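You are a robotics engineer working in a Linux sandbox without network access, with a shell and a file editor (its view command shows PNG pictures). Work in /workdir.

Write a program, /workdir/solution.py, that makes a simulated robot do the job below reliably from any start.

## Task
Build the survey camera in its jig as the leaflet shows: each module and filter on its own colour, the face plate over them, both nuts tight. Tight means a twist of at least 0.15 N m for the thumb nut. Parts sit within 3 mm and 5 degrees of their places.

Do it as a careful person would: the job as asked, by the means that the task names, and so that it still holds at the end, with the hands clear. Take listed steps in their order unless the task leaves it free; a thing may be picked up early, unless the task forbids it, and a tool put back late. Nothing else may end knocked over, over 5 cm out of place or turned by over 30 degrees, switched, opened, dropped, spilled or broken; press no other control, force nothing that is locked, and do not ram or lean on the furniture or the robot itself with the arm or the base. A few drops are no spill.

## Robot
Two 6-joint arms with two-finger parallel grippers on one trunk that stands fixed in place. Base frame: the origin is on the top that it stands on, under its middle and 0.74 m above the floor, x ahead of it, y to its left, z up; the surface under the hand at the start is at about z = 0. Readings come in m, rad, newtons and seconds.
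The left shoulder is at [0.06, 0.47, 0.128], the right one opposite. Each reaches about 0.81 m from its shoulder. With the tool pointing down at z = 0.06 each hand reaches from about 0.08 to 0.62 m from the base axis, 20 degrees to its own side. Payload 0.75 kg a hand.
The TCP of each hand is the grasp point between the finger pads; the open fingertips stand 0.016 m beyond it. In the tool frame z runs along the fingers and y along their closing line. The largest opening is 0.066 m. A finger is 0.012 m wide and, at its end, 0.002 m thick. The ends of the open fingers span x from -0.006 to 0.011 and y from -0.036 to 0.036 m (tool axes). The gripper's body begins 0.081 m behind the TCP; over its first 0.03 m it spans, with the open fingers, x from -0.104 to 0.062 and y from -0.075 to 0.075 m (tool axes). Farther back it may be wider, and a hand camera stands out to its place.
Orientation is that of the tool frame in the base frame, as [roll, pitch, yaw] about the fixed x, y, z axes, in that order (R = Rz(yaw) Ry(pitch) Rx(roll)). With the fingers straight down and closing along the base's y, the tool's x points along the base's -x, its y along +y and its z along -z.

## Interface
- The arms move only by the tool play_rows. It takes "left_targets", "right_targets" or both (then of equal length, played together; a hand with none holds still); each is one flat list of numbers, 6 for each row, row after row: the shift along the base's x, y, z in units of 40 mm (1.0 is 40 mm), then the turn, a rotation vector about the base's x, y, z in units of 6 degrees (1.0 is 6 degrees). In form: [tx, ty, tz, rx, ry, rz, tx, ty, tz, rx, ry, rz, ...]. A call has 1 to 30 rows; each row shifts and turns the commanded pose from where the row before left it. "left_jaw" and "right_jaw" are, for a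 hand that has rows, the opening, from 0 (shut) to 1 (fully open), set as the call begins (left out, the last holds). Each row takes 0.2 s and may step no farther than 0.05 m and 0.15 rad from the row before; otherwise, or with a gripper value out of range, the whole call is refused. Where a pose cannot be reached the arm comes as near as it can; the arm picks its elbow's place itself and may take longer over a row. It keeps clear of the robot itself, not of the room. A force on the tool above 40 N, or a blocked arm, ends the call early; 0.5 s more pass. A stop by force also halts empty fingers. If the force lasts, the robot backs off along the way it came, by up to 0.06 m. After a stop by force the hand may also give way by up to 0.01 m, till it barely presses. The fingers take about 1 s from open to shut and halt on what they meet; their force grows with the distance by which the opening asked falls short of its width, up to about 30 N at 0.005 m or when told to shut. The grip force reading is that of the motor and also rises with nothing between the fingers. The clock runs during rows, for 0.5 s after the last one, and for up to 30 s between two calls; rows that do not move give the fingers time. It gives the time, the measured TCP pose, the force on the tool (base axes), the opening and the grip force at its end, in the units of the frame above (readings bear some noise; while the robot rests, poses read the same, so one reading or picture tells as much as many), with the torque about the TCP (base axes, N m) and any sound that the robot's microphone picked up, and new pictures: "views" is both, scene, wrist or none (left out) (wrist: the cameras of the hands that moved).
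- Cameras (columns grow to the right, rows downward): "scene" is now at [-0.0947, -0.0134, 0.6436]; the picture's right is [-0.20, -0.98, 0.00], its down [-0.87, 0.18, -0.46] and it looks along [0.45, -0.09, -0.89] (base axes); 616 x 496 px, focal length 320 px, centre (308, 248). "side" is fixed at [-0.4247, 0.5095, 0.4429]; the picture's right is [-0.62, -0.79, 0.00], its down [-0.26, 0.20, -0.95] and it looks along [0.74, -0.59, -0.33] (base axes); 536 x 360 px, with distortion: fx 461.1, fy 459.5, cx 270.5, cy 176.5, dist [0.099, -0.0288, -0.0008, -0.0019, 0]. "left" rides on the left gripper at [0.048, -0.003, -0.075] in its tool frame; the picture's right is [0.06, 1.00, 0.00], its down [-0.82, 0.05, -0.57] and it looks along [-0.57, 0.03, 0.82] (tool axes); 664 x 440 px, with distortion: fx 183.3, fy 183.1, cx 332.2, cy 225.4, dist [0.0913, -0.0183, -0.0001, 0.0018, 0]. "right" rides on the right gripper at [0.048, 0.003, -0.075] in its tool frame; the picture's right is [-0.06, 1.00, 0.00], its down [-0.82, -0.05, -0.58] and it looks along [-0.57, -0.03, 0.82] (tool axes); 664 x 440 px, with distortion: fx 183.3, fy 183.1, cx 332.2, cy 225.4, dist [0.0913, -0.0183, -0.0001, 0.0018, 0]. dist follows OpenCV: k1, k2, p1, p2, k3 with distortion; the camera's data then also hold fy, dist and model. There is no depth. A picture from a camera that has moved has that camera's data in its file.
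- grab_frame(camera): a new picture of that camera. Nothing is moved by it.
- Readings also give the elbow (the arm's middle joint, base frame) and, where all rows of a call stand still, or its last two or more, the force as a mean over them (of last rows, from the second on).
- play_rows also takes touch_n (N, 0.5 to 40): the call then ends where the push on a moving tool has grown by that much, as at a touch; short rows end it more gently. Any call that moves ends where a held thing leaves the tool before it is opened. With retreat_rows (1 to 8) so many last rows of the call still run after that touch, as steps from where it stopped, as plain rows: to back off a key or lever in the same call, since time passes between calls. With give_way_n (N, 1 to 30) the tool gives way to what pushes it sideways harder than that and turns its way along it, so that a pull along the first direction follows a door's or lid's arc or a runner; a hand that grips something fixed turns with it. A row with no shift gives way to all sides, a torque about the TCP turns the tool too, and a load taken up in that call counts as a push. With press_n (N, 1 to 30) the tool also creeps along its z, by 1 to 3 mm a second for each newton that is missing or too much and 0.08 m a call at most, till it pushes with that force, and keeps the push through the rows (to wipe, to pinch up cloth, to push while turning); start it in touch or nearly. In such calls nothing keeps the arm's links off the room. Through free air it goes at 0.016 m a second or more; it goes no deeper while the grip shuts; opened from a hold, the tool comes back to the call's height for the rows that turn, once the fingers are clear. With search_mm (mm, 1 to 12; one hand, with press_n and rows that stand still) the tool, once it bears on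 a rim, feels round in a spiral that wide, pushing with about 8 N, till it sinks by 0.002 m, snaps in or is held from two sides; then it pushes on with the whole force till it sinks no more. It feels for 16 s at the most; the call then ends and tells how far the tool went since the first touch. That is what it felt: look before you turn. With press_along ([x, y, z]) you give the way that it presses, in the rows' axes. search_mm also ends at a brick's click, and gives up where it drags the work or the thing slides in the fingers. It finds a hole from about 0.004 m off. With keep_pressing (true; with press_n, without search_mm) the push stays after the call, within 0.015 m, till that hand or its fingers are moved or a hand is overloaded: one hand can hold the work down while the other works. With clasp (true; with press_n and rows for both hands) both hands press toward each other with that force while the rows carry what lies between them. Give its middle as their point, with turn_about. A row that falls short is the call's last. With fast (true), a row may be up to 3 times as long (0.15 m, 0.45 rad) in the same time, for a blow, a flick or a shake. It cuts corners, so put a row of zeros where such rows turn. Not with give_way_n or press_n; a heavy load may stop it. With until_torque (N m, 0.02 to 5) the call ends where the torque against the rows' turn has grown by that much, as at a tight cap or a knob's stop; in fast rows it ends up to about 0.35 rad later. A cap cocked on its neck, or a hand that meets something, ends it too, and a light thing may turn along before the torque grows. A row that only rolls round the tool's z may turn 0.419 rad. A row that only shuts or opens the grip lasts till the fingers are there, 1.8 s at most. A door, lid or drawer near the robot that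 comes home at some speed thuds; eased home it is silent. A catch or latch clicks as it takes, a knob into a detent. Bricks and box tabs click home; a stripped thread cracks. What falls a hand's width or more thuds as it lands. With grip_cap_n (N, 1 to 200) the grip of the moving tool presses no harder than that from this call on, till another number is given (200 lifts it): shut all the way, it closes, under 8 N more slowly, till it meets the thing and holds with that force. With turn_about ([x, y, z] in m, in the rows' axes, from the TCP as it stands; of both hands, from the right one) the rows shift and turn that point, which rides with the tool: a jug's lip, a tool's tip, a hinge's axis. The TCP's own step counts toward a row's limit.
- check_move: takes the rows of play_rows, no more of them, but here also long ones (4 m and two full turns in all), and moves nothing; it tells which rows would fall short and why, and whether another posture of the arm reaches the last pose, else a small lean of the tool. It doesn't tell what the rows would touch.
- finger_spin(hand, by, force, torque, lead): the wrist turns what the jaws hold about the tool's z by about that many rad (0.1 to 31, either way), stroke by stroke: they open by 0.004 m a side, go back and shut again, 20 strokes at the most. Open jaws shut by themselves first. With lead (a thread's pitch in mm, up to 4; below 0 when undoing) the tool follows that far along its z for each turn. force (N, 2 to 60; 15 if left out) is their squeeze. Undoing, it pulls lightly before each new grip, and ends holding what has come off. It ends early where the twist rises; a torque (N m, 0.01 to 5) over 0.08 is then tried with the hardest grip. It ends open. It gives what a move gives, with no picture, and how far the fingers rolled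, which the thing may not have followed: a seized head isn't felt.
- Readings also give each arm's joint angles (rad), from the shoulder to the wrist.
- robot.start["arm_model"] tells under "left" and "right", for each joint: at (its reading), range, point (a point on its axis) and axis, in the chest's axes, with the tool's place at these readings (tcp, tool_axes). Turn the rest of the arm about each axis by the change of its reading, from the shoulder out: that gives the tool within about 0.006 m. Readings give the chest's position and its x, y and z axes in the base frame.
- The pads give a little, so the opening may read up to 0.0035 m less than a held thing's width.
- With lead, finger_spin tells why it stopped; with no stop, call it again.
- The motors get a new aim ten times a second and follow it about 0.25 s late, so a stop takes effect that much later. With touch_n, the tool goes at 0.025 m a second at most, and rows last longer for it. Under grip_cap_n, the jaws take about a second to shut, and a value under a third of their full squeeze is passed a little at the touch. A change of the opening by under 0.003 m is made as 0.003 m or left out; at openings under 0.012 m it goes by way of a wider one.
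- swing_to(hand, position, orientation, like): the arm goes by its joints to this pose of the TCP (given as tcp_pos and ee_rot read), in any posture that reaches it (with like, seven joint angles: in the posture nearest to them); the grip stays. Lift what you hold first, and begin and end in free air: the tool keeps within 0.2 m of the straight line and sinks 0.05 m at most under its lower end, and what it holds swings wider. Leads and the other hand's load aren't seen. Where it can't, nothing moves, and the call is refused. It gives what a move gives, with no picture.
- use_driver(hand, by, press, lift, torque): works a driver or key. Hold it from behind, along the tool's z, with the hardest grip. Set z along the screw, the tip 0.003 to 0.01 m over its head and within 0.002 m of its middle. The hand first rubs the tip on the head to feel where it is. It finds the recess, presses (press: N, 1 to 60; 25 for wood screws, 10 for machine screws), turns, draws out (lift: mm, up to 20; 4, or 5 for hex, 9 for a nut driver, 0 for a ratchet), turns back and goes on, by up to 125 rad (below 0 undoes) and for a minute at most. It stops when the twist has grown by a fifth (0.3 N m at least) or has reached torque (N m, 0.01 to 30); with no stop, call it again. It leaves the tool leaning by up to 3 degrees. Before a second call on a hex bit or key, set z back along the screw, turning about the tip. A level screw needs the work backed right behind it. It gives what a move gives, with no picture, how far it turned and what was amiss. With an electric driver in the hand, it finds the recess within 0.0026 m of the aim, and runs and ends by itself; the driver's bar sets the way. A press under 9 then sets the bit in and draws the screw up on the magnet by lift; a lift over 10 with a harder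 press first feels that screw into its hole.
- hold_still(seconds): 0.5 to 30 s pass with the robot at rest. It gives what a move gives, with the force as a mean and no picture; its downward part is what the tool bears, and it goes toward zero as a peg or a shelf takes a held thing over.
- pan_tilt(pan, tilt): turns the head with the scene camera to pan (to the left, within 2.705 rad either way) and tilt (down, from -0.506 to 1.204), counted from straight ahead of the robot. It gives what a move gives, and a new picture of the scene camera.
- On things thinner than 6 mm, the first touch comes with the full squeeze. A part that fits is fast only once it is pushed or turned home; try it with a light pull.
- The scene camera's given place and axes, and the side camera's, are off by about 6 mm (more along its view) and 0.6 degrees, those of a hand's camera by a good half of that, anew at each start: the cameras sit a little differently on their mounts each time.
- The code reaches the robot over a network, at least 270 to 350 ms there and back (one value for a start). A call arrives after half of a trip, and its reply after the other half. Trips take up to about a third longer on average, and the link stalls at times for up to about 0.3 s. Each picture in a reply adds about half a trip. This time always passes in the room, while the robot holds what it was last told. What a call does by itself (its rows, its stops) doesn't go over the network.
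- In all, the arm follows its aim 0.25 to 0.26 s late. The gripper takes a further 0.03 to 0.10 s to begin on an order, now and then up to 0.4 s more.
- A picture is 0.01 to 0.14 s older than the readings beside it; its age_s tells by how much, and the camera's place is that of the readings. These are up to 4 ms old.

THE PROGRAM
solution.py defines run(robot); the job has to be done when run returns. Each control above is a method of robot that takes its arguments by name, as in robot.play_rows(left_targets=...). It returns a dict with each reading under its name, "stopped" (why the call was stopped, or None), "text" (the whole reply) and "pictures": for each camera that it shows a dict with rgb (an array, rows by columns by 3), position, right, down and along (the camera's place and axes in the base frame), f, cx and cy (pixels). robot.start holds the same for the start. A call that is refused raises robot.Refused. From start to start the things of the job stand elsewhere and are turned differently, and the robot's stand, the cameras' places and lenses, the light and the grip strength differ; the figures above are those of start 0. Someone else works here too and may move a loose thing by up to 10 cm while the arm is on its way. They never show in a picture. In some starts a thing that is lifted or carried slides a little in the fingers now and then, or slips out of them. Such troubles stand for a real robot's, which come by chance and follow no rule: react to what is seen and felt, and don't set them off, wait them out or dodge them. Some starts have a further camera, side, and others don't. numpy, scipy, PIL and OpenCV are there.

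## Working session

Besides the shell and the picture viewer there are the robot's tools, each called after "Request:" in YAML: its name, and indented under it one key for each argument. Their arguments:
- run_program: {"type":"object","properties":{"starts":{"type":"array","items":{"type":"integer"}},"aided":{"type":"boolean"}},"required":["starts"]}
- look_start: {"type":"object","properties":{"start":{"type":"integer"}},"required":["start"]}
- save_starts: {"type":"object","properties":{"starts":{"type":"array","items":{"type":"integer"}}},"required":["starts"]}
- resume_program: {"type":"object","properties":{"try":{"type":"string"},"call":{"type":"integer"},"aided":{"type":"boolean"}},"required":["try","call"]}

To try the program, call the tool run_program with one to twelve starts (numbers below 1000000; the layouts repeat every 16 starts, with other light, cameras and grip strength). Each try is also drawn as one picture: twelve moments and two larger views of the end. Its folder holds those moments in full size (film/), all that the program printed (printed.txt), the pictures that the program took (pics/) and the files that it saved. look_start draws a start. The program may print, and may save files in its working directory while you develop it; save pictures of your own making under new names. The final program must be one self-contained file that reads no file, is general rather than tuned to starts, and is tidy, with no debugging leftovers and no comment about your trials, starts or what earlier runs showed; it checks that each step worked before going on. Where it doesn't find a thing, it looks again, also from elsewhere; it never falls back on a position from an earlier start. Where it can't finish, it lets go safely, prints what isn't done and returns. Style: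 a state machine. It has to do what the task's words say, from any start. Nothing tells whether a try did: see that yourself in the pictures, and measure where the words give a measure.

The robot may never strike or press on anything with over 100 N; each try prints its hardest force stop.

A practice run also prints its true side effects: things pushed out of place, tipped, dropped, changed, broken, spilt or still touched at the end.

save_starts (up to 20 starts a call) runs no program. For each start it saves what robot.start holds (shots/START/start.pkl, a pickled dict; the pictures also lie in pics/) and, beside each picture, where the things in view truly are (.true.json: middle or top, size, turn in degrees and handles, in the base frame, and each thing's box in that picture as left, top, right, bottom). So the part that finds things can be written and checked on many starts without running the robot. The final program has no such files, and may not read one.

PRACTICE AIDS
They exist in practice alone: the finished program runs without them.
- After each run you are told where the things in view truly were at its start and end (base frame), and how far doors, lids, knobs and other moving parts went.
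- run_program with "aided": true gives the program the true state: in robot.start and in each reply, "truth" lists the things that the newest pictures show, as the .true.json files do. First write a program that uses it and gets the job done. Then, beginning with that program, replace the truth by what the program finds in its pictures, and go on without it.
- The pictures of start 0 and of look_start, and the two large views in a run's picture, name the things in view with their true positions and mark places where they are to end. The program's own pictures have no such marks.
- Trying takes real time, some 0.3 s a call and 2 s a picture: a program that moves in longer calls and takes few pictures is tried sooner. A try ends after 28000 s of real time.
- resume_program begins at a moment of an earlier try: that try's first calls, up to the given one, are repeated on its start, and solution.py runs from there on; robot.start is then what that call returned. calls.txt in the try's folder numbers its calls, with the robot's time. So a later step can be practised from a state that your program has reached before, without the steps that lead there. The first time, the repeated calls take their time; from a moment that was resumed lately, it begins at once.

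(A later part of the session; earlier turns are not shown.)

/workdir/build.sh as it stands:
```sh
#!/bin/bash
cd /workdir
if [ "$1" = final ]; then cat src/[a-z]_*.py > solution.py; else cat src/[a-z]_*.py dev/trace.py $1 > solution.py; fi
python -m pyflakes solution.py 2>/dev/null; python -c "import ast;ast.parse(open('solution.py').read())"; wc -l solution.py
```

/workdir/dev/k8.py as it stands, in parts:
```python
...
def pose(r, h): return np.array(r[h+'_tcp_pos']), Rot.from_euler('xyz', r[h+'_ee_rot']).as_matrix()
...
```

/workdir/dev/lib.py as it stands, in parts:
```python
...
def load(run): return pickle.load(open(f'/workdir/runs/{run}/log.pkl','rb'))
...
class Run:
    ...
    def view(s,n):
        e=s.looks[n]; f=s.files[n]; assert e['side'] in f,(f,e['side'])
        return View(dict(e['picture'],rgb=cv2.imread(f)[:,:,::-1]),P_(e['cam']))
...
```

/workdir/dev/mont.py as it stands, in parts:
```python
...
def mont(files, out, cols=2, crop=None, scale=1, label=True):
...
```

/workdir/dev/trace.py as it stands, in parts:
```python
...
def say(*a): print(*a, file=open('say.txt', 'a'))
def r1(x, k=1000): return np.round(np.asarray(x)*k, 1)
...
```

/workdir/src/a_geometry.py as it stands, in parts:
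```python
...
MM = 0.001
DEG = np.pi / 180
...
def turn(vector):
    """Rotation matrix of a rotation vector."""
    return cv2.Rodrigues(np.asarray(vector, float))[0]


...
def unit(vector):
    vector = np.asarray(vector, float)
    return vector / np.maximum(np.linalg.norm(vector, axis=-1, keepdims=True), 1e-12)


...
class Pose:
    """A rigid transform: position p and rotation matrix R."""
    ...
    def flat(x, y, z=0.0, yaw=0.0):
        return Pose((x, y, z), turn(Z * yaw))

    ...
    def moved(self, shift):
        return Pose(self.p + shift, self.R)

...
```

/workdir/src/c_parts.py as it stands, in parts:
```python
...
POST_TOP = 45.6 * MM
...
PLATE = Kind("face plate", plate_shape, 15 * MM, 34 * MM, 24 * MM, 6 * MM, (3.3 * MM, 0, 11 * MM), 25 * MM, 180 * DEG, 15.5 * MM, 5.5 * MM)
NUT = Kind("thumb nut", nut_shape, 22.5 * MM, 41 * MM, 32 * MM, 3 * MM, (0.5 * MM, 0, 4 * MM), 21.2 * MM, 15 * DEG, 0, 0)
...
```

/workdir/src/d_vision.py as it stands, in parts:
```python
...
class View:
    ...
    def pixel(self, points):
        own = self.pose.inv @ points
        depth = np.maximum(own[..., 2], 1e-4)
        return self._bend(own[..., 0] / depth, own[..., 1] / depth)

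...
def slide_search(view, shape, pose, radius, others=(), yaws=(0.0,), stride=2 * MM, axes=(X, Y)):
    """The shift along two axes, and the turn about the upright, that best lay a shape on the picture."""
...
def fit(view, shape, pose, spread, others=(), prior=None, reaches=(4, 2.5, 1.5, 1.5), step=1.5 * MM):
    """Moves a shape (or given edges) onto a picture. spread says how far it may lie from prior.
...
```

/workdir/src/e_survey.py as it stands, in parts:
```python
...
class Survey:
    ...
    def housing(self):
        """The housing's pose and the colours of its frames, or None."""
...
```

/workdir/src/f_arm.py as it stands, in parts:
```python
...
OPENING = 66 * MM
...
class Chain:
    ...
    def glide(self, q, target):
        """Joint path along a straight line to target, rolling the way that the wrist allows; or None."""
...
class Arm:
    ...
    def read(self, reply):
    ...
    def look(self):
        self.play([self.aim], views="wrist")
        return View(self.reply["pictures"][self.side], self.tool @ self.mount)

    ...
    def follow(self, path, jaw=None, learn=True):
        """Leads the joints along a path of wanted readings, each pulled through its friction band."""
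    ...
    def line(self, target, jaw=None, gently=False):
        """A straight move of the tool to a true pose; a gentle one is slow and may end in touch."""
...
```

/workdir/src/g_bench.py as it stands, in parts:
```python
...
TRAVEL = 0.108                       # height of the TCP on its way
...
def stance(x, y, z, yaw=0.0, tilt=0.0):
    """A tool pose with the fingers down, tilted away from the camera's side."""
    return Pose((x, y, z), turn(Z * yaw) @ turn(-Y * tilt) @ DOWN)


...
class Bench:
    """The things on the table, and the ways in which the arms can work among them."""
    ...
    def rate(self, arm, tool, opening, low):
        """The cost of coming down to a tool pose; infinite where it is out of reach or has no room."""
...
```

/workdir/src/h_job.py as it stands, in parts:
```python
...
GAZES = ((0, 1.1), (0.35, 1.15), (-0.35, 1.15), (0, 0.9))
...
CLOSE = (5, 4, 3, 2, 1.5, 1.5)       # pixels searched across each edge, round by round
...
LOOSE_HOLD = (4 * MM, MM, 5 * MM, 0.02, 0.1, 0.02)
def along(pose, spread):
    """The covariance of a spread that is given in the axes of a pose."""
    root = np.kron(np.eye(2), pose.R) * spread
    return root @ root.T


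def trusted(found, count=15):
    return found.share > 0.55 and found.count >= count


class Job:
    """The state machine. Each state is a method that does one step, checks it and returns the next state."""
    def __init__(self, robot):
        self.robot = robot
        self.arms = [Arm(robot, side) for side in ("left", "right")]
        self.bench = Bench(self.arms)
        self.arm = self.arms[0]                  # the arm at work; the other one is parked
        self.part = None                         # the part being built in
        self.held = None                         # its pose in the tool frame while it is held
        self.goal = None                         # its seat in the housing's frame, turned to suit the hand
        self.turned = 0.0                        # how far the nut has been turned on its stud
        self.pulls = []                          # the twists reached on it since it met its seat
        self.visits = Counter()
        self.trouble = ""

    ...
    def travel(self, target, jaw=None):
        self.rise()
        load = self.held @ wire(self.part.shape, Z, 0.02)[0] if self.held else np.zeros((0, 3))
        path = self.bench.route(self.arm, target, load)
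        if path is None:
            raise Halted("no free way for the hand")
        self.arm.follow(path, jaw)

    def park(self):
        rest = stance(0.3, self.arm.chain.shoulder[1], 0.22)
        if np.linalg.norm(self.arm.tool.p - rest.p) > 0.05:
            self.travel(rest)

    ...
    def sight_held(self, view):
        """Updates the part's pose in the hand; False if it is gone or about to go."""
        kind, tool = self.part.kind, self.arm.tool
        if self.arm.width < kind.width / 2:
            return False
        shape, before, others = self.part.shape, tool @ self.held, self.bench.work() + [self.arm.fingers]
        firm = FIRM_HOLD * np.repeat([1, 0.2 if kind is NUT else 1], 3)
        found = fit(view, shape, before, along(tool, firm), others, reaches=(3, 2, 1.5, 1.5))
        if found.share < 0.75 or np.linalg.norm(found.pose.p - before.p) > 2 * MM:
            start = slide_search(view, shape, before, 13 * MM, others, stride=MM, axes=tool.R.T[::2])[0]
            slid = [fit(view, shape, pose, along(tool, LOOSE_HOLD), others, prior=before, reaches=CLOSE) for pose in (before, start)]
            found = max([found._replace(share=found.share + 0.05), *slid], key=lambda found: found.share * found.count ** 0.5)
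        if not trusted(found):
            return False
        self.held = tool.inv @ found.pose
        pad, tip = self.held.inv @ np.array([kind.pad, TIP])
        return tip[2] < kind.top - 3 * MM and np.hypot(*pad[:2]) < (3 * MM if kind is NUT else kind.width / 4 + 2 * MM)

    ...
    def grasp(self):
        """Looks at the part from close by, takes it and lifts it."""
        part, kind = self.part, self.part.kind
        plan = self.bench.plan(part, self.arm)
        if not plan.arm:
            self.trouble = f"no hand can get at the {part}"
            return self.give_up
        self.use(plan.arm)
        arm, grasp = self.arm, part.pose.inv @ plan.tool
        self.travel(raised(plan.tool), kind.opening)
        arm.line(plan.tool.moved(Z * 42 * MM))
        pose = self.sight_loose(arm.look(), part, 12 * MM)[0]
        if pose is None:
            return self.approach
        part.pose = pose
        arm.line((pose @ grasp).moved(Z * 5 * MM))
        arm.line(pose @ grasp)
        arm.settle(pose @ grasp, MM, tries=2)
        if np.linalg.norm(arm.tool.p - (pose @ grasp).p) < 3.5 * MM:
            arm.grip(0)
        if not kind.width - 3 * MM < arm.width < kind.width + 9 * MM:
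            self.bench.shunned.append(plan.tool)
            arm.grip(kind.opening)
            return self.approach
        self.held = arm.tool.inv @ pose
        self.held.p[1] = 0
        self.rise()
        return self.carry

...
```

```bash
cd /workdir/dev && cat > n3.py <<'EOF'
"""held nut: estimated depth in the hand against truth"""
import sys,glob,pickle,numpy as np
for pat in sys.argv[1:]:
  for d in sorted(glob.glob(f'/workdir/runs/{pat}*')):
    try: L=pickle.load(open(d+'/log.pkl','rb'))
    except Exception: continue
    cur=None;out=[]
    for e in L:
        if e['tag']=='state' and e['name']=='carry': cur=None
        if e['tag']=='look' and e['held'] is not None and e['truth'] and 'nut' in e['part']:
            T=[t for t in e['truth'] if t['name']=='thumb nut']
            if not T: continue
            t=min(T,key=lambda t:np.linalg.norm(np.array(t['centre'])-e['tool'][0]))
            if cur is None: cur=[e['side'][0]]; out.append(cur)
            cur.append(f"{e['held'][0][2]*1000:.1f}({(e['tool'][0][2]-t['centre'][2])*1000+10.5:.0f})")
    print(d.split('/')[-1],' | '.join(' '.join(c) for c in out))
EOF
python n3.py 031 032
```

```text
031_start63 r 17.8(18) 17.3(17) 18.1(17) 18.3(17) | l 18.9(19) 18.0(18) 17.7(18) 17.8(18)
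031_start64 r 17.1(17) 17.4(22) 23.4(22) 23.6(22) | l 19.4(19) 19.6(19) 20.3(18) 20.4(19)
031_start65 
031_start66 l 18.2(18) 17.7(19) | r 19.1(19) 19.6(19) 19.5(19) 19.4(19) | l 19.5(19) 18.6(18) 18.8(19) 19.3(19) 19.1(19) 19.5(18)
031_start72 l 19.3(18) 19.8(20) | r 16.9(17) 17.6(18) 17.7(18) 18.2(18) | l 20.4(20) 19.9(19) 20.2(20) 20.6(19)
031_start74 l 18.7(18) 18.0(18) 19.0(18) 19.4(18) | l 17.8(19) 14.7(18) | l 19.1(20) 18.4(18) 18.4(19) 18.3(19)
031_start76 l 21.1(21) 20.8(21) | r 19.4(19) 19.3(19) 20.1(19) 20.3(19) 20.3(19) | l 19.2(19) 19.2(24) 23.4(24) 23.4(24) 23.6(24) 23.8(24)
031_start77 l 18.5(18) 17.1(18) | r 17.9(18) 17.6(18) 18.5(18) 18.9(18) | l 17.8(17) 16.4(19) 17.5(18) 18.0(19)
032_start67 l 18.6(18) 18.9(20) | r 18.5(19) 17.6(17) 18.1(17) 18.6(17) | l 19.6(20) 20.0(19) 20.1(19) 20.1(19) 20.2(19) 19.9(19)
032_start68 l 18.7(18) 18.3(18) | r 17.7(18) 17.7(18) 17.7(18) 18.0(18) | l 19.7(20) 19.1(19) 19.1(19) 19.7(19)
032_start69 l 20.1(20) 19.6(20) | r 19.5(19) 19.0(19) 20.4(19) 21.6(19) | r 19.1(19) 19.7(19) 21.3(19) 22.2(19) 22.0(19) 22.8(20) 22.6(19) | l 19.4(19) 18.8(19) 18.7(19) 18.6(19)
032_start70 l 19.3(19) 18.9(19) | r 21.0(21) 20.9(21) 20.8(20) 21.0(21) | l 18.9(18) 18.0(18) | l 18.4(18) 17.9(19) 18.0(18) 17.8(17)
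032_start79 r 17.9(17) 18.0(17) 18.6(17) 18.9(17) | l 20.6(21) 21.0(19) 20.9(20) 20.8(20)
032_start80 r 19.1(19) 18.7(18) 18.7(19) 19.8(19) | l 18.8(19) 18.3(19) 18.3(18) 18.2(18)
032_start81 l 18.7(19) 18.7(18) 18.9(18) 18.8(18) | l 18.5(21) 19.9(21) 20.2(21) 20.6(17)
032_start82 l 20.1(20) 19.9(20) | r 18.2(18) 18.0(18) 18.3(18) 18.8(18) | l 19.1(19) 18.9(18) 19.1(18) 19.1(19) 19.0(19) 19.4(18)
```

```bash
cd /workdir && python - <<'EOF'
import re
p='src/d_vision.py'; s=open(p).read()
s=s.replace("""        depth = np.maximum(own[..., 2], 1e-4)
""","""        depth = np.maximum(own[..., 2], np.abs(own[..., :2]).max(-1) / 4 + 1e-6)
""")
open(p,'w').write(s)
p='src/h_job.py'; s=open(p).read()
s=s.replace("""        self.held = None                         # its pose in the tool frame while it is held
""","""        self.held = None                         # its pose in the tool frame while it is held
        self.taken = None                        # the same as it was when it was taken, or last slid
""")
s=s.replace("""        found = fit(view, shape, before, along(tool, firm), others, reaches=(3, 2, 1.5, 1.5))
        if found.share < 0.75 or np.linalg.norm(found.pose.p - before.p) > 2 * MM:
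            start = slide_search(view, shape, before, 13 * MM, others, stride=MM, axes=tool.R.T[::2])[0]
            slid = [fit(view, shape, pose, along(tool, LOOSE_HOLD), others, prior=before, reaches=CLOSE) for pose in (before, start)]
            found = max([found._replace(share=found.share + 0.05), *slid], key=lambda found: found.share * found.count ** 0.5)
        if not trusted(found):
            return False
        self.held = tool.inv @ found.pose
""","""        prior = tool @ self.taken if kind is NUT else before      # a nut's outline tells little of its distance
        found = kept = fit(view, shape, before, along(tool, firm), others, prior, reaches=(3, 2, 1.5, 1.5))
        if kept.share < 0.75 or np.linalg.norm(kept.pose.p - before.p) > 2 * MM:
            start = slide_search(view, shape, before, 13 * MM, others, stride=MM, axes=tool.R.T[::2])[0]
            slid = [fit(view, shape, pose, along(tool, LOOSE_HOLD), others, prior, reaches=CLOSE) for pose in (before, start)]
            found = max([kept, *slid], key=lambda found: (found.share + 0.05 * (found is kept)) * found.count ** 0.5)
        if not trusted(found):
            return False
        self.held = tool.inv @ found.pose
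        if found is not kept:
            self.taken = self.held
""")
s=s.replace("""        self.held = arm.tool.inv @ pose
        self.held.p[1] = 0
""","""        self.held = self.taken = arm.tool.inv @ pose
        self.held.p[1] = 0
""")
open(p,'w').write(s)
EOF
cat > dev/x_drop.py <<'EOF'

import random
def carry(self):
    arm, bench, part = self.arm, self.bench, self.part
    arm.look()
    tool = arm.tool
    mode = random.choice(['move', 'move', 'move', 'still'])
    to = unit((bench.housing.p - tool.p) * (1, 1, 0)) @ turn(Z * random.uniform(-1.5, 1.5))
    try:
        path = arm.chain.glide(arm.q, Pose(tool.p + to * 0.06, turn(Z * random.uniform(-.3, .3)) @ tool.R)) if mode == 'move' else [arm.q]
        arm.follow(path or [arm.q], arm.width + 4 * MM)
    except Halted as e: say('halt', e)
    self.held = None
    arm.follow(arm.chain.glide(arm.q, tool) or [arm.q], part.kind.opening)
    arm.look()
    name = part.kind.name if part.kind in (PLATE, NUT) else str(part)
    T = [t for t in arm.reply['truth'] if t['name'] == name]
    t = min(T, key=lambda t: np.linalg.norm(np.array(t['centre']) - tool.p)) if T else None
    print(part, mode, t and (r1(np.array(t['centre']) - tool.p * (1, 1, 0)).astype(int).tolist(), t.get('tilt')), end='; ')
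    if t and t.get('tilt', 0) > 10:
        for swing in (0, 100):
            st = stance(*t['centre'][:2], TRAVEL, tool.yaw - np.pi + swing * DEG)
            if bench.rate(arm, st, OPENING, []) < np.inf:
                self.travel(st); arm.look()
        self.arm.line(arm.tool.moved(-Z * 40 * MM)); arm.look()
    if t: part.pose = Pose.flat(*t['centre'][:2])
    DONE.append(part)
    return self.choose
DONE = []
Job.carry = carry
Bench.seat = lambda self, part: Pose.flat(0, 0, POST_TOP + 0.01, np.pi / 2)
_choose = Job.choose
def choose(self):
    loose = self.bench.loose
    self.bench.loose = lambda kind=None: [p for p in loose(kind) if p not in DONE]
    try: return _choose(self)
    finally: del self.bench.loose
Job.choose = choose
def finish(self):
    self.park()
    for pan, tilt in GAZES[:2]: self.robot.pan_tilt(pan=pan, tilt=tilt)
Job.finish = finish
EOF
./build.sh dev/x_drop.py
```

```text
1791 solution.py
```

Request:
run_program:
  starts: [83,84,85,86]
  aided: true

```text
start 83: the program ran to its end; ended at 502 s after 221 calls; force stops 0; side effects: none; picture: runs/033_start83/film.png
truly, at the start (base frame, m): blue camera module middle [0.321, 0.125, 0.02], turned 97.0 degrees; blue lens filter middle [0.178, -0.217, 0.009], turned -143.0 degrees; green camera module middle [0.148, 0.2, 0.02], turned 159.0 degrees; green lens filter middle [0.292, -0.401, 0.009], turned 71.0 degrees; red camera module middle [0.177, 0.303, 0.02], turned -96.0 degrees; red lens filter middle [0.056, -0.242, 0.009], turned -126.0 degrees; purple camera module middle [0.441, 0.027, 0.02], turned -62.0 degrees; purple lens filter middle [0.15, 0.052, 0.009], turned -58.0 degrees; face plate middle [0.417, -0.094, 0.013], turned -96.0 degrees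; thumb nut middle [0.389, 0.296, 0.011], turned 85.0 degrees; thumb nut middle [0.121, 0.106, 0.011], turned 131.0 degrees; camera housing middle [0.288, -0.08, 0.032], turned -90.0 degrees; leaflet middle [0.66, -0.125, 0.133], turned -95.0 degrees
truly, at the end (base frame, m): blue camera module middle [0.3, 0.187, 0.015], turned 180.0 degrees; blue lens filter middle [0.176, -0.218, 0.009], turned -144.0 degrees; green camera module middle [0.121, 0.161, 0.015], turned 146.0 degrees; green lens filter middle [0.256, -0.401, 0.009], turned 109.0 degrees; red camera module middle [0.177, 0.304, 0.02], turned -96.0 degrees; red lens filter middle [0.063, -0.117, 0.009], turned 117.0 degrees; purple camera module middle [0.441, 0.028, 0.02], turned -62.0 degrees; purple lens filter middle [0.147, 0.056, 0.013], turned 177.0 degrees; face plate middle [0.415, -0.095, 0.013], turned -96.0 degrees; thumb nut middle [0.39, 0.296, 0.011], turned 78.0 degrees; thumb nut middle [0.119, 0.107, 0.011], turned 135.0 degrees; torch middle [0.663, 0.44, 0.022], turned -94.0 degrees; camera housing middle [0.288, -0.08, 0.032], turned -90.0 degrees
red camera module move ([-3, 7, 20], 0); green camera module still ([-25, -31, 15], 90); blue camera module move ([-21, 66, 15], 90); purple camera module still ([0, 5, 20], 0); purple lens filter move ([-2, 8, 13], 105); green lens filter move ([-40, 0, 9], 180); red lens filter still ([1, 133, 9], 180); blue lens filter move ([-7, 9, 9], 0); black face plate move ([0, 7, 13], 0); gold thumb nut move ([0, 9, 11], 0); gold thumb nut move ([3, 4, 11], 0); visits to trouble states: {}

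start 84: the program ran to its end; ended at 423 s after 190 calls; force stops 0; side effects: none; picture: runs/033_start84/film.png
truly, at the start (base frame, m): blue camera module middle [0.136, 0.086, 0.02], turned -6.0 degrees; blue lens filter middle [0.402, -0.002, 0.009], turned 34.0 degrees; green camera module middle [0.237, 0.265, 0.02], turned -104.0 degrees; green lens filter middle [0.458, -0.156, 0.009], turned 167.0 degrees; red camera module middle [0.321, 0.255, 0.02], turned 106.0 degrees; red lens filter middle [0.441, 0.071, 0.009], turned -166.0 degrees; purple camera module middle [0.233, 0.421, 0.02], turned -101.0 degrees; purple lens filter middle [0.311, -0.143, 0.009], turned 89.0 degrees; face plate middle [0.253, -0.362, 0.013], turned 11.0 degrees; thumb nut middle [0.285, 0.202, 0.011], turned 61.0 degrees; thumb nut middle [0.158, 0.188, 0.011], turned 167.0 degrees; tablet computer middle [0.663, -0.5, 0.004], turned -86.0 degrees; camera housing middle [0.288, 0.02, 0.032], turned -90.0 degrees
truly, at the end (base frame, m): blue camera module middle [0.136, 0.086, 0.02], turned -6.0 degrees; blue lens filter middle [0.399, 0.004, 0.009], turned 38.0 degrees; green camera module middle [0.237, 0.265, 0.02], turned -104.0 degrees; green lens filter middle [0.417, -0.164, 0.009], turned 171.0 degrees; red camera module middle [0.332, 0.243, 0.02], turned 122.0 degrees; red lens filter middle [0.408, 0.112, 0.009], turned -172.0 degrees; purple camera module middle [0.233, 0.422, 0.02], turned -101.0 degrees; purple lens filter middle [0.311, -0.144, 0.009], turned 75.0 degrees; face plate middle [0.253, -0.363, 0.013], turned 11.0 degrees; thumb nut middle [0.284, 0.202, 0.011], turned 63.0 degrees; thumb nut middle [0.158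, 0.189, 0.011], turned 161.0 degrees; torch middle [0.663, 0.54, 0.022], turned -94.0 degrees; tablet computer middle [0.663, -0.5, 0.004], turned -86.0 degrees
purple camera module move ([2, -3, 20], 0); green camera module move ([10, -1, 20], 0); red camera module move ([6, -5, 20], 0); blue camera module move ([7, -4, 20], 0); red lens filter move ([-20, 34, 9], 0); blue lens filter move ([8, 3, 9], 0); purple lens filter move ([9, -7, 9], 0); green lens filter move ([-28, -16, 9], 0); black face plate move ([12, -6, 13], 0); gold thumb nut move ([10, -4, 11], 0); gold thumb nut move ([9, -3, 11], 0); visits to trouble states: {'recover': 1, 'search': 1}

start 85: the program ran to its end; ended at 446 s after 208 calls; force stops 0; side effects: none; picture: runs/033_start85/film.png
truly, at the start (base frame, m): blue camera module middle [0.363, 0.36, 0.02], turned 113.0 degrees; blue lens filter middle [0.413, 0.098, 0.009], turned 66.0 degrees; green camera module middle [0.16, 0.114, 0.02], turned 74.0 degrees; green lens filter middle [0.406, -0.001, 0.009], turned -77.0 degrees; red camera module middle [0.482, 0.187, 0.02], turned 77.0 degrees; red lens filter middle [0.483, -0.063, 0.009], turned 88.0 degrees; purple camera module middle [0.233, 0.367, 0.02], turned 84.0 degrees; purple lens filter middle [0.241, -0.143, 0.009], turned 166.0 degrees; face plate middle [0.198, -0.272, 0.013], turned 162.0 degrees; thumb nut middle [0.386, 0.204, 0.011], turned -79.0 degrees; thumb nut middle [0.274, 0.229, 0.011], turned 57.0 degrees; tablet computer middle [0.663, -0.5, 0.004], turned -86.0 degrees
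truly, at the end (base frame, m): blue camera module middle [0.403, 0.375, 0.015], turned 102.0 degrees; blue lens filter middle [0.411, 0.095, 0.009], turned 69.0 degrees; green camera module middle [0.148, 0.067, 0.015], turned 152.0 degrees; green lens filter middle [0.406, 0.001, 0.009], turned -76.0 degrees; red camera module middle [0.482, 0.187, 0.02], turned 77.0 degrees; red lens filter middle [0.482, -0.064, 0.009], turned 87.0 degrees; purple camera module middle [0.244, 0.415, 0.015], turned -178.0 degrees; purple lens filter middle [0.233, -0.14, 0.009], turned 164.0 degrees; face plate middle [0.197, -0.272, 0.013], turned 162.0 degrees; thumb nut middle [0.385, 0.205, 0.011], turned -73.0 degrees; thumb nut middle [0.24, 0.194, 0.011], turned -127.0 degrees; torch middle [0.663, 0.54, 0.022], turned -94.0 degrees; tablet computer middle [0.663, -0.5, 0.004], turned -86.0 degrees
purple camera module move ([8, 50, 15], 90); blue camera module move ([40, 15, 15], 90); red camera module move ([1, 7, 20], 0); green camera module move ([-7, -44, 15], 90); blue lens filter move ([-1, 3, 9], 0); green lens filter still ([2, 5, 9], 0); red lens filter move ([0, 2, 9], 0); purple lens filter still ([-10, 4, 9], 0); black face plate move ([0, 5, 13], 0); gold thumb nut move ([1, 3, 11], 0); gold thumb nut still ([-32, -31, 11], 180); visits to trouble states: {}

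start 86: the program ran to its end; ended at 424 s after 198 calls; force stops 0; side effects: none; picture: runs/033_start86/film.png
truly, at the start (base frame, m): blue camera module middle [0.486, 0.225, 0.02], turned 162.0 degrees; blue lens filter middle [0.368, -0.097, 0.009], turned -158.0 degrees; green camera module middle [0.355, 0.137, 0.02], turned 52.0 degrees; green lens filter middle [0.305, -0.22, 0.009], turned -17.0 degrees; red camera module middle [0.38, 0.303, 0.02], turned -179.0 degrees; red lens filter middle [0.417, 0.053, 0.009], turned -30.0 degrees; purple camera module middle [0.145, 0.163, 0.02], turned -171.0 degrees; purple lens filter middle [0.255, -0.121, 0.009], turned -148.0 degrees; face plate middle [0.175, -0.318, 0.013], turned -37.0 degrees; thumb nut middle [0.278, 0.199, 0.011], turned 100.0 degrees; thumb nut middle [0.193, 0.371, 0.011], turned 164.0 degrees; tablet computer middle [0.663, -0.5, 0.004], turned -86.0 degrees; torch middle [0.663, 0.54, 0.022], turned -94.0 degrees; leaflet middle [0.637, -0.119, 0.133], turned -99.0 degrees
truly, at the end (base frame, m): blue camera module middle [0.51, 0.215, 0.015], turned -108.0 degrees; blue lens filter middle [0.366, -0.1, 0.009], turned -164.0 degrees; green camera module middle [0.306, 0.177, 0.015], turned 29.0 degrees; green lens filter middle [0.302, -0.221, 0.009], turned -10.0 degrees; red camera module middle [0.38, 0.302, 0.02], turned -175.0 degrees; red lens filter middle [0.408, 0.058, 0.009], turned -30.0 degrees; purple camera module middle [0.14, 0.2, 0.015], turned -178.0 degrees; purple lens filter middle [0.256, -0.122, 0.009], turned -147.0 degrees; face plate middle [0.175, -0.318, 0.013], turned -38.0 degrees; thumb nut middle [0.279, 0.199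, 0.011], turned 109.0 degrees; thumb nut middle [0.193, 0.37, 0.011], turned 174.0 degrees; torch middle [0.663, 0.54, 0.022], turned -94.0 degrees; tablet computer middle [0.663, -0.5, 0.004], turned -86.0 degrees
red camera module move ([-11, -1, 20], 0); blue camera module move ([11, -9, 15], 90); purple camera module still ([-12, 39, 15], 90); green camera module move ([-57, 43, 15], 90); red lens filter move ([-22, 10, 9], 0); blue lens filter still ([-11, -3, 9], 0); green lens filter move ([-13, -1, 9], 0); purple lens filter move ([-7, -3, 9], 0); black face plate still ([-12, 0, 13], 0); gold thumb nut move ([-11, 2, 11], 0); gold thumb nut still ([-12, 0, 11], 0); visits to trouble states: {}
```

```bash
cd /workdir/dev && grep -n "RECOVER" -B4 -A3 ../runs/033_start84/say.txt | cut -c1-200; cat mont.py; cat > t1.py <<'EOF'
from lib import *
ims=[];cases=[]
for name in ['033_start83','033_start85','033_start86','028_start56','028_start58']:
    R=Run(name)
    for e in R.looks:
        for t in e['truth'] or []:
            if t.get('tilt',0)>20 and np.linalg.norm(np.array(t['centre'][:2])-e['tool'][0][:2])<.05 and t['name'] not in ('leaflet','torch'):
                v=R.view(e['n']); c=v.pixel(np.array(t['centre'])); d=np.linalg.norm(v.pose.p-t['centre']); half=183*0.035/d
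                M=np.array([[100/half,0,100-100/half*c[0]],[0,100/half,100-100/half*c[1]]])
                im=cv2.warpAffine((255*(v.rgb[:,:,::-1]/255)**.75).astype(np.uint8),M,(200,200),flags=cv2.INTER_CUBIC)
                cv2.putText(im,f"{name[-2:]} #{e['n']} {t['tilt']}",(2,12),0,.45,(0,255,255)); ims.append(im); cases.append((name,e['n'],t))
print(len(ims)); pickle.dump(cases,open('/tmp/toppled.pkl','wb'))
while len(ims)%8: ims.append(ims[0]*0)
cv2.imwrite('/workdir/view/top.png',np.vstack([np.hstack(ims[i:i+8]) for i in range(0,len(ims),8)]))
print(cases[0])
EOF
python t1.py
```

```text
77-     slide module:red 0.76 [0. 0. 0. 0.]
78-     fit sight_loose module:red 0.92 160 d [-0.   0.1  0.7  2.3 -0.8 -2.2] at [311.6 258.7   0.8] lean 0.1
79-   grip t=151.2 w=29.0 g=20.7 tz=-0.01 q5=-0.595 lag5=2  
80-   follow t=153.6 w=0.0 g=15.2 tz=-0.01 q5=-0.599 lag5=-0 stopped in row 6 (left hand): the held thing left the tool; the commanded pose is now the measured one 
81:RECOVER red camera module left c63 t=153.6 cpu=11 stopped in row 6 (left hand): the held thing left the tool; the commanded pose is now the measured one
82-SEARCH red camera module left c65 t=156.6 cpu=11 
83-APPROACH red camera module left c67 t=160.6 cpu=12 
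84-   look#20 c69 t=167.4 w=46.6 tool [320.9 247.7 106.4] truth [([333, 243, 20], 122.0, 0)]
import sys, cv2, numpy as np
def mont(files, out, cols=2, crop=None, scale=1, label=True):
    ims=[]
    for f in files:
        im=cv2.imread(f) if isinstance(f,str) else f
        if crop: im=im[crop[1]:crop[3],crop[0]:crop[2]]
        if scale!=1: im=cv2.resize(im,None,fx=scale,fy=scale,interpolation=cv2.INTER_CUBIC if scale>1 else cv2.INTER_AREA)
        im=im.copy()
        if label and isinstance(f,str): cv2.putText(im,f.split('/')[-1][:-4],(4,16),0,0.55,(0,255,255),1)
        ims.append(im)
    h=max(i.shape[0] for i in ims); w=max(i.shape[1] for i in ims)
    ims=[cv2.copyMakeBorder(i,0,h-i.shape[0],0,w-i.shape[1],0) for i in ims]
    while len(ims)%cols: ims.append(np.zeros_like(ims[0]))
    cv2.imwrite(out,np.vstack([np.hstack(ims[i:i+cols]) for i in range(0,len(ims),cols)]))
if __name__=='__main__':
    import argparse
    a=argparse.ArgumentParser(); a.add_argument('dir'); a.add_argument('names',nargs='+'); a.add_argument('-c',type=int,default=2); a.add_argument('-s',type=float,default=1); a.add_argument('-r',default=None); a.add_argument('-o',default='view/a.png')
    a=a.parse_args()
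    import glob
    fs=[f for n in a.names for f in sorted(glob.glob(f'{a.dir}/{n}*.png'))]
    mont(fs,a.o,a.c,[int(x) for x in a.r.split(',')] if a.r else None,a.s)
62
('033_start83', 17, {'name': 'green camera module', 'centre': [0.121, 0.161, 0.015], 'size': [0.03, 0.03, 0.039], 'yaw': 146.0, 'tilt': 90, 'foot_top_z': [0.0, 0.03]})
```

View /workdir/view/top.png

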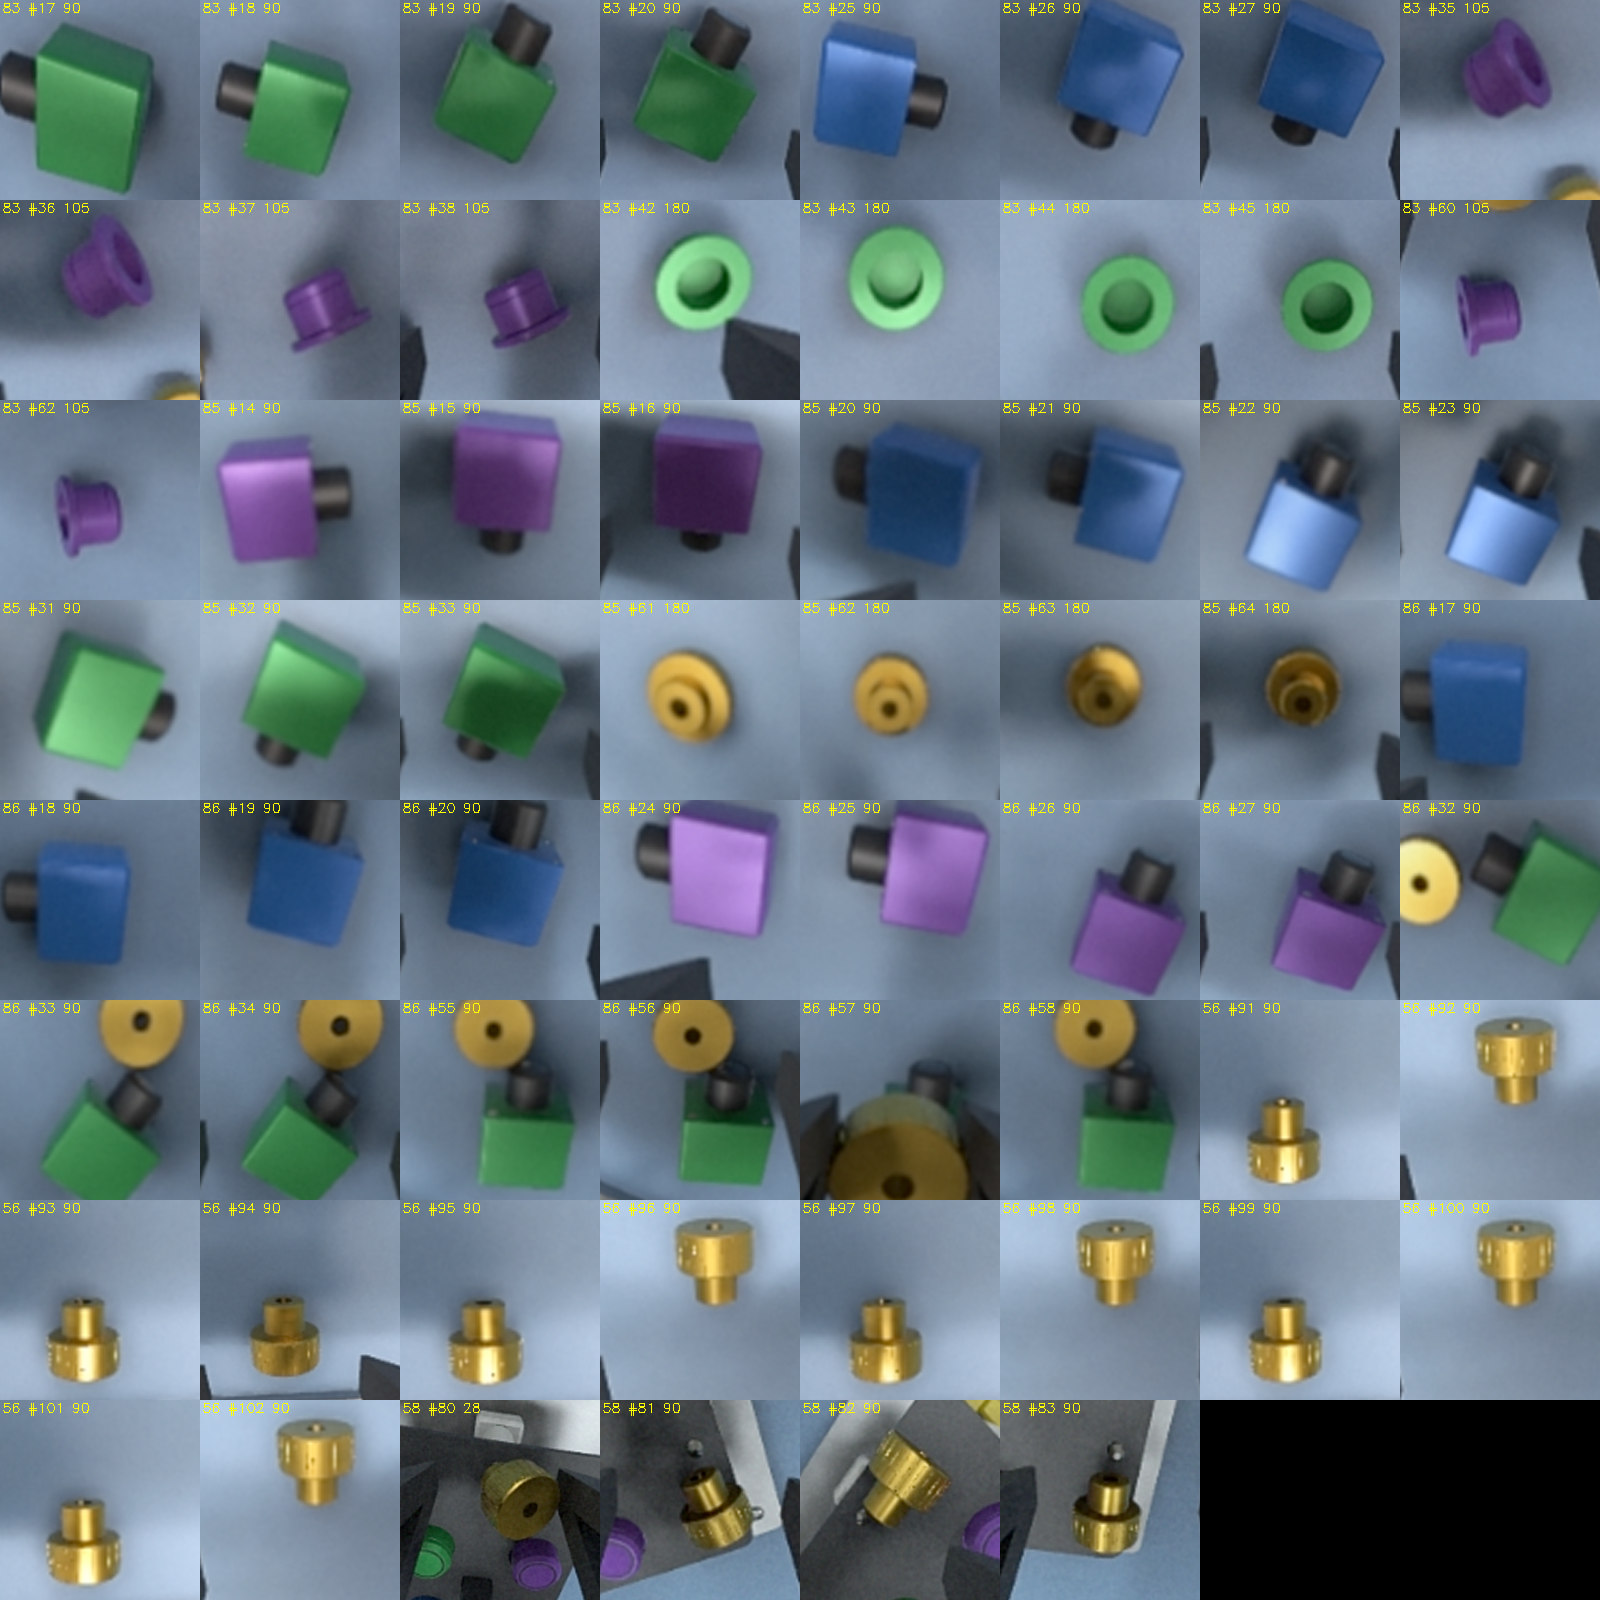

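```bash
cd /workdir/dev && cat > t2.py <<'EOF'
from lib import *
R=Run('032_start81'); L=[e['n'] for e in R.looks if e['state'] in('calibrate',)][:1]+[e['n'] for e in R.looks if e['state']=='inspect'][2::4]+[e['n'] for e in R.looks if e['state']=='start_thread'][:1]
print(L)
mont([R.files[n] for n in L],'/workdir/view/a.png',2)
print(R.L[0]['start']['arm_model']['left']['range'])
EOF
python t2.py
```

```text
[0, 34, 66, 87]
[[-3.05433, 3.05433], [-1.81514, 1.22173], [0.0, 0.0], [0.03491, 3.10669], [-3.05433, 3.05433], [-1.8326, 2.19911], [-3.05433, 3.05433]]
```

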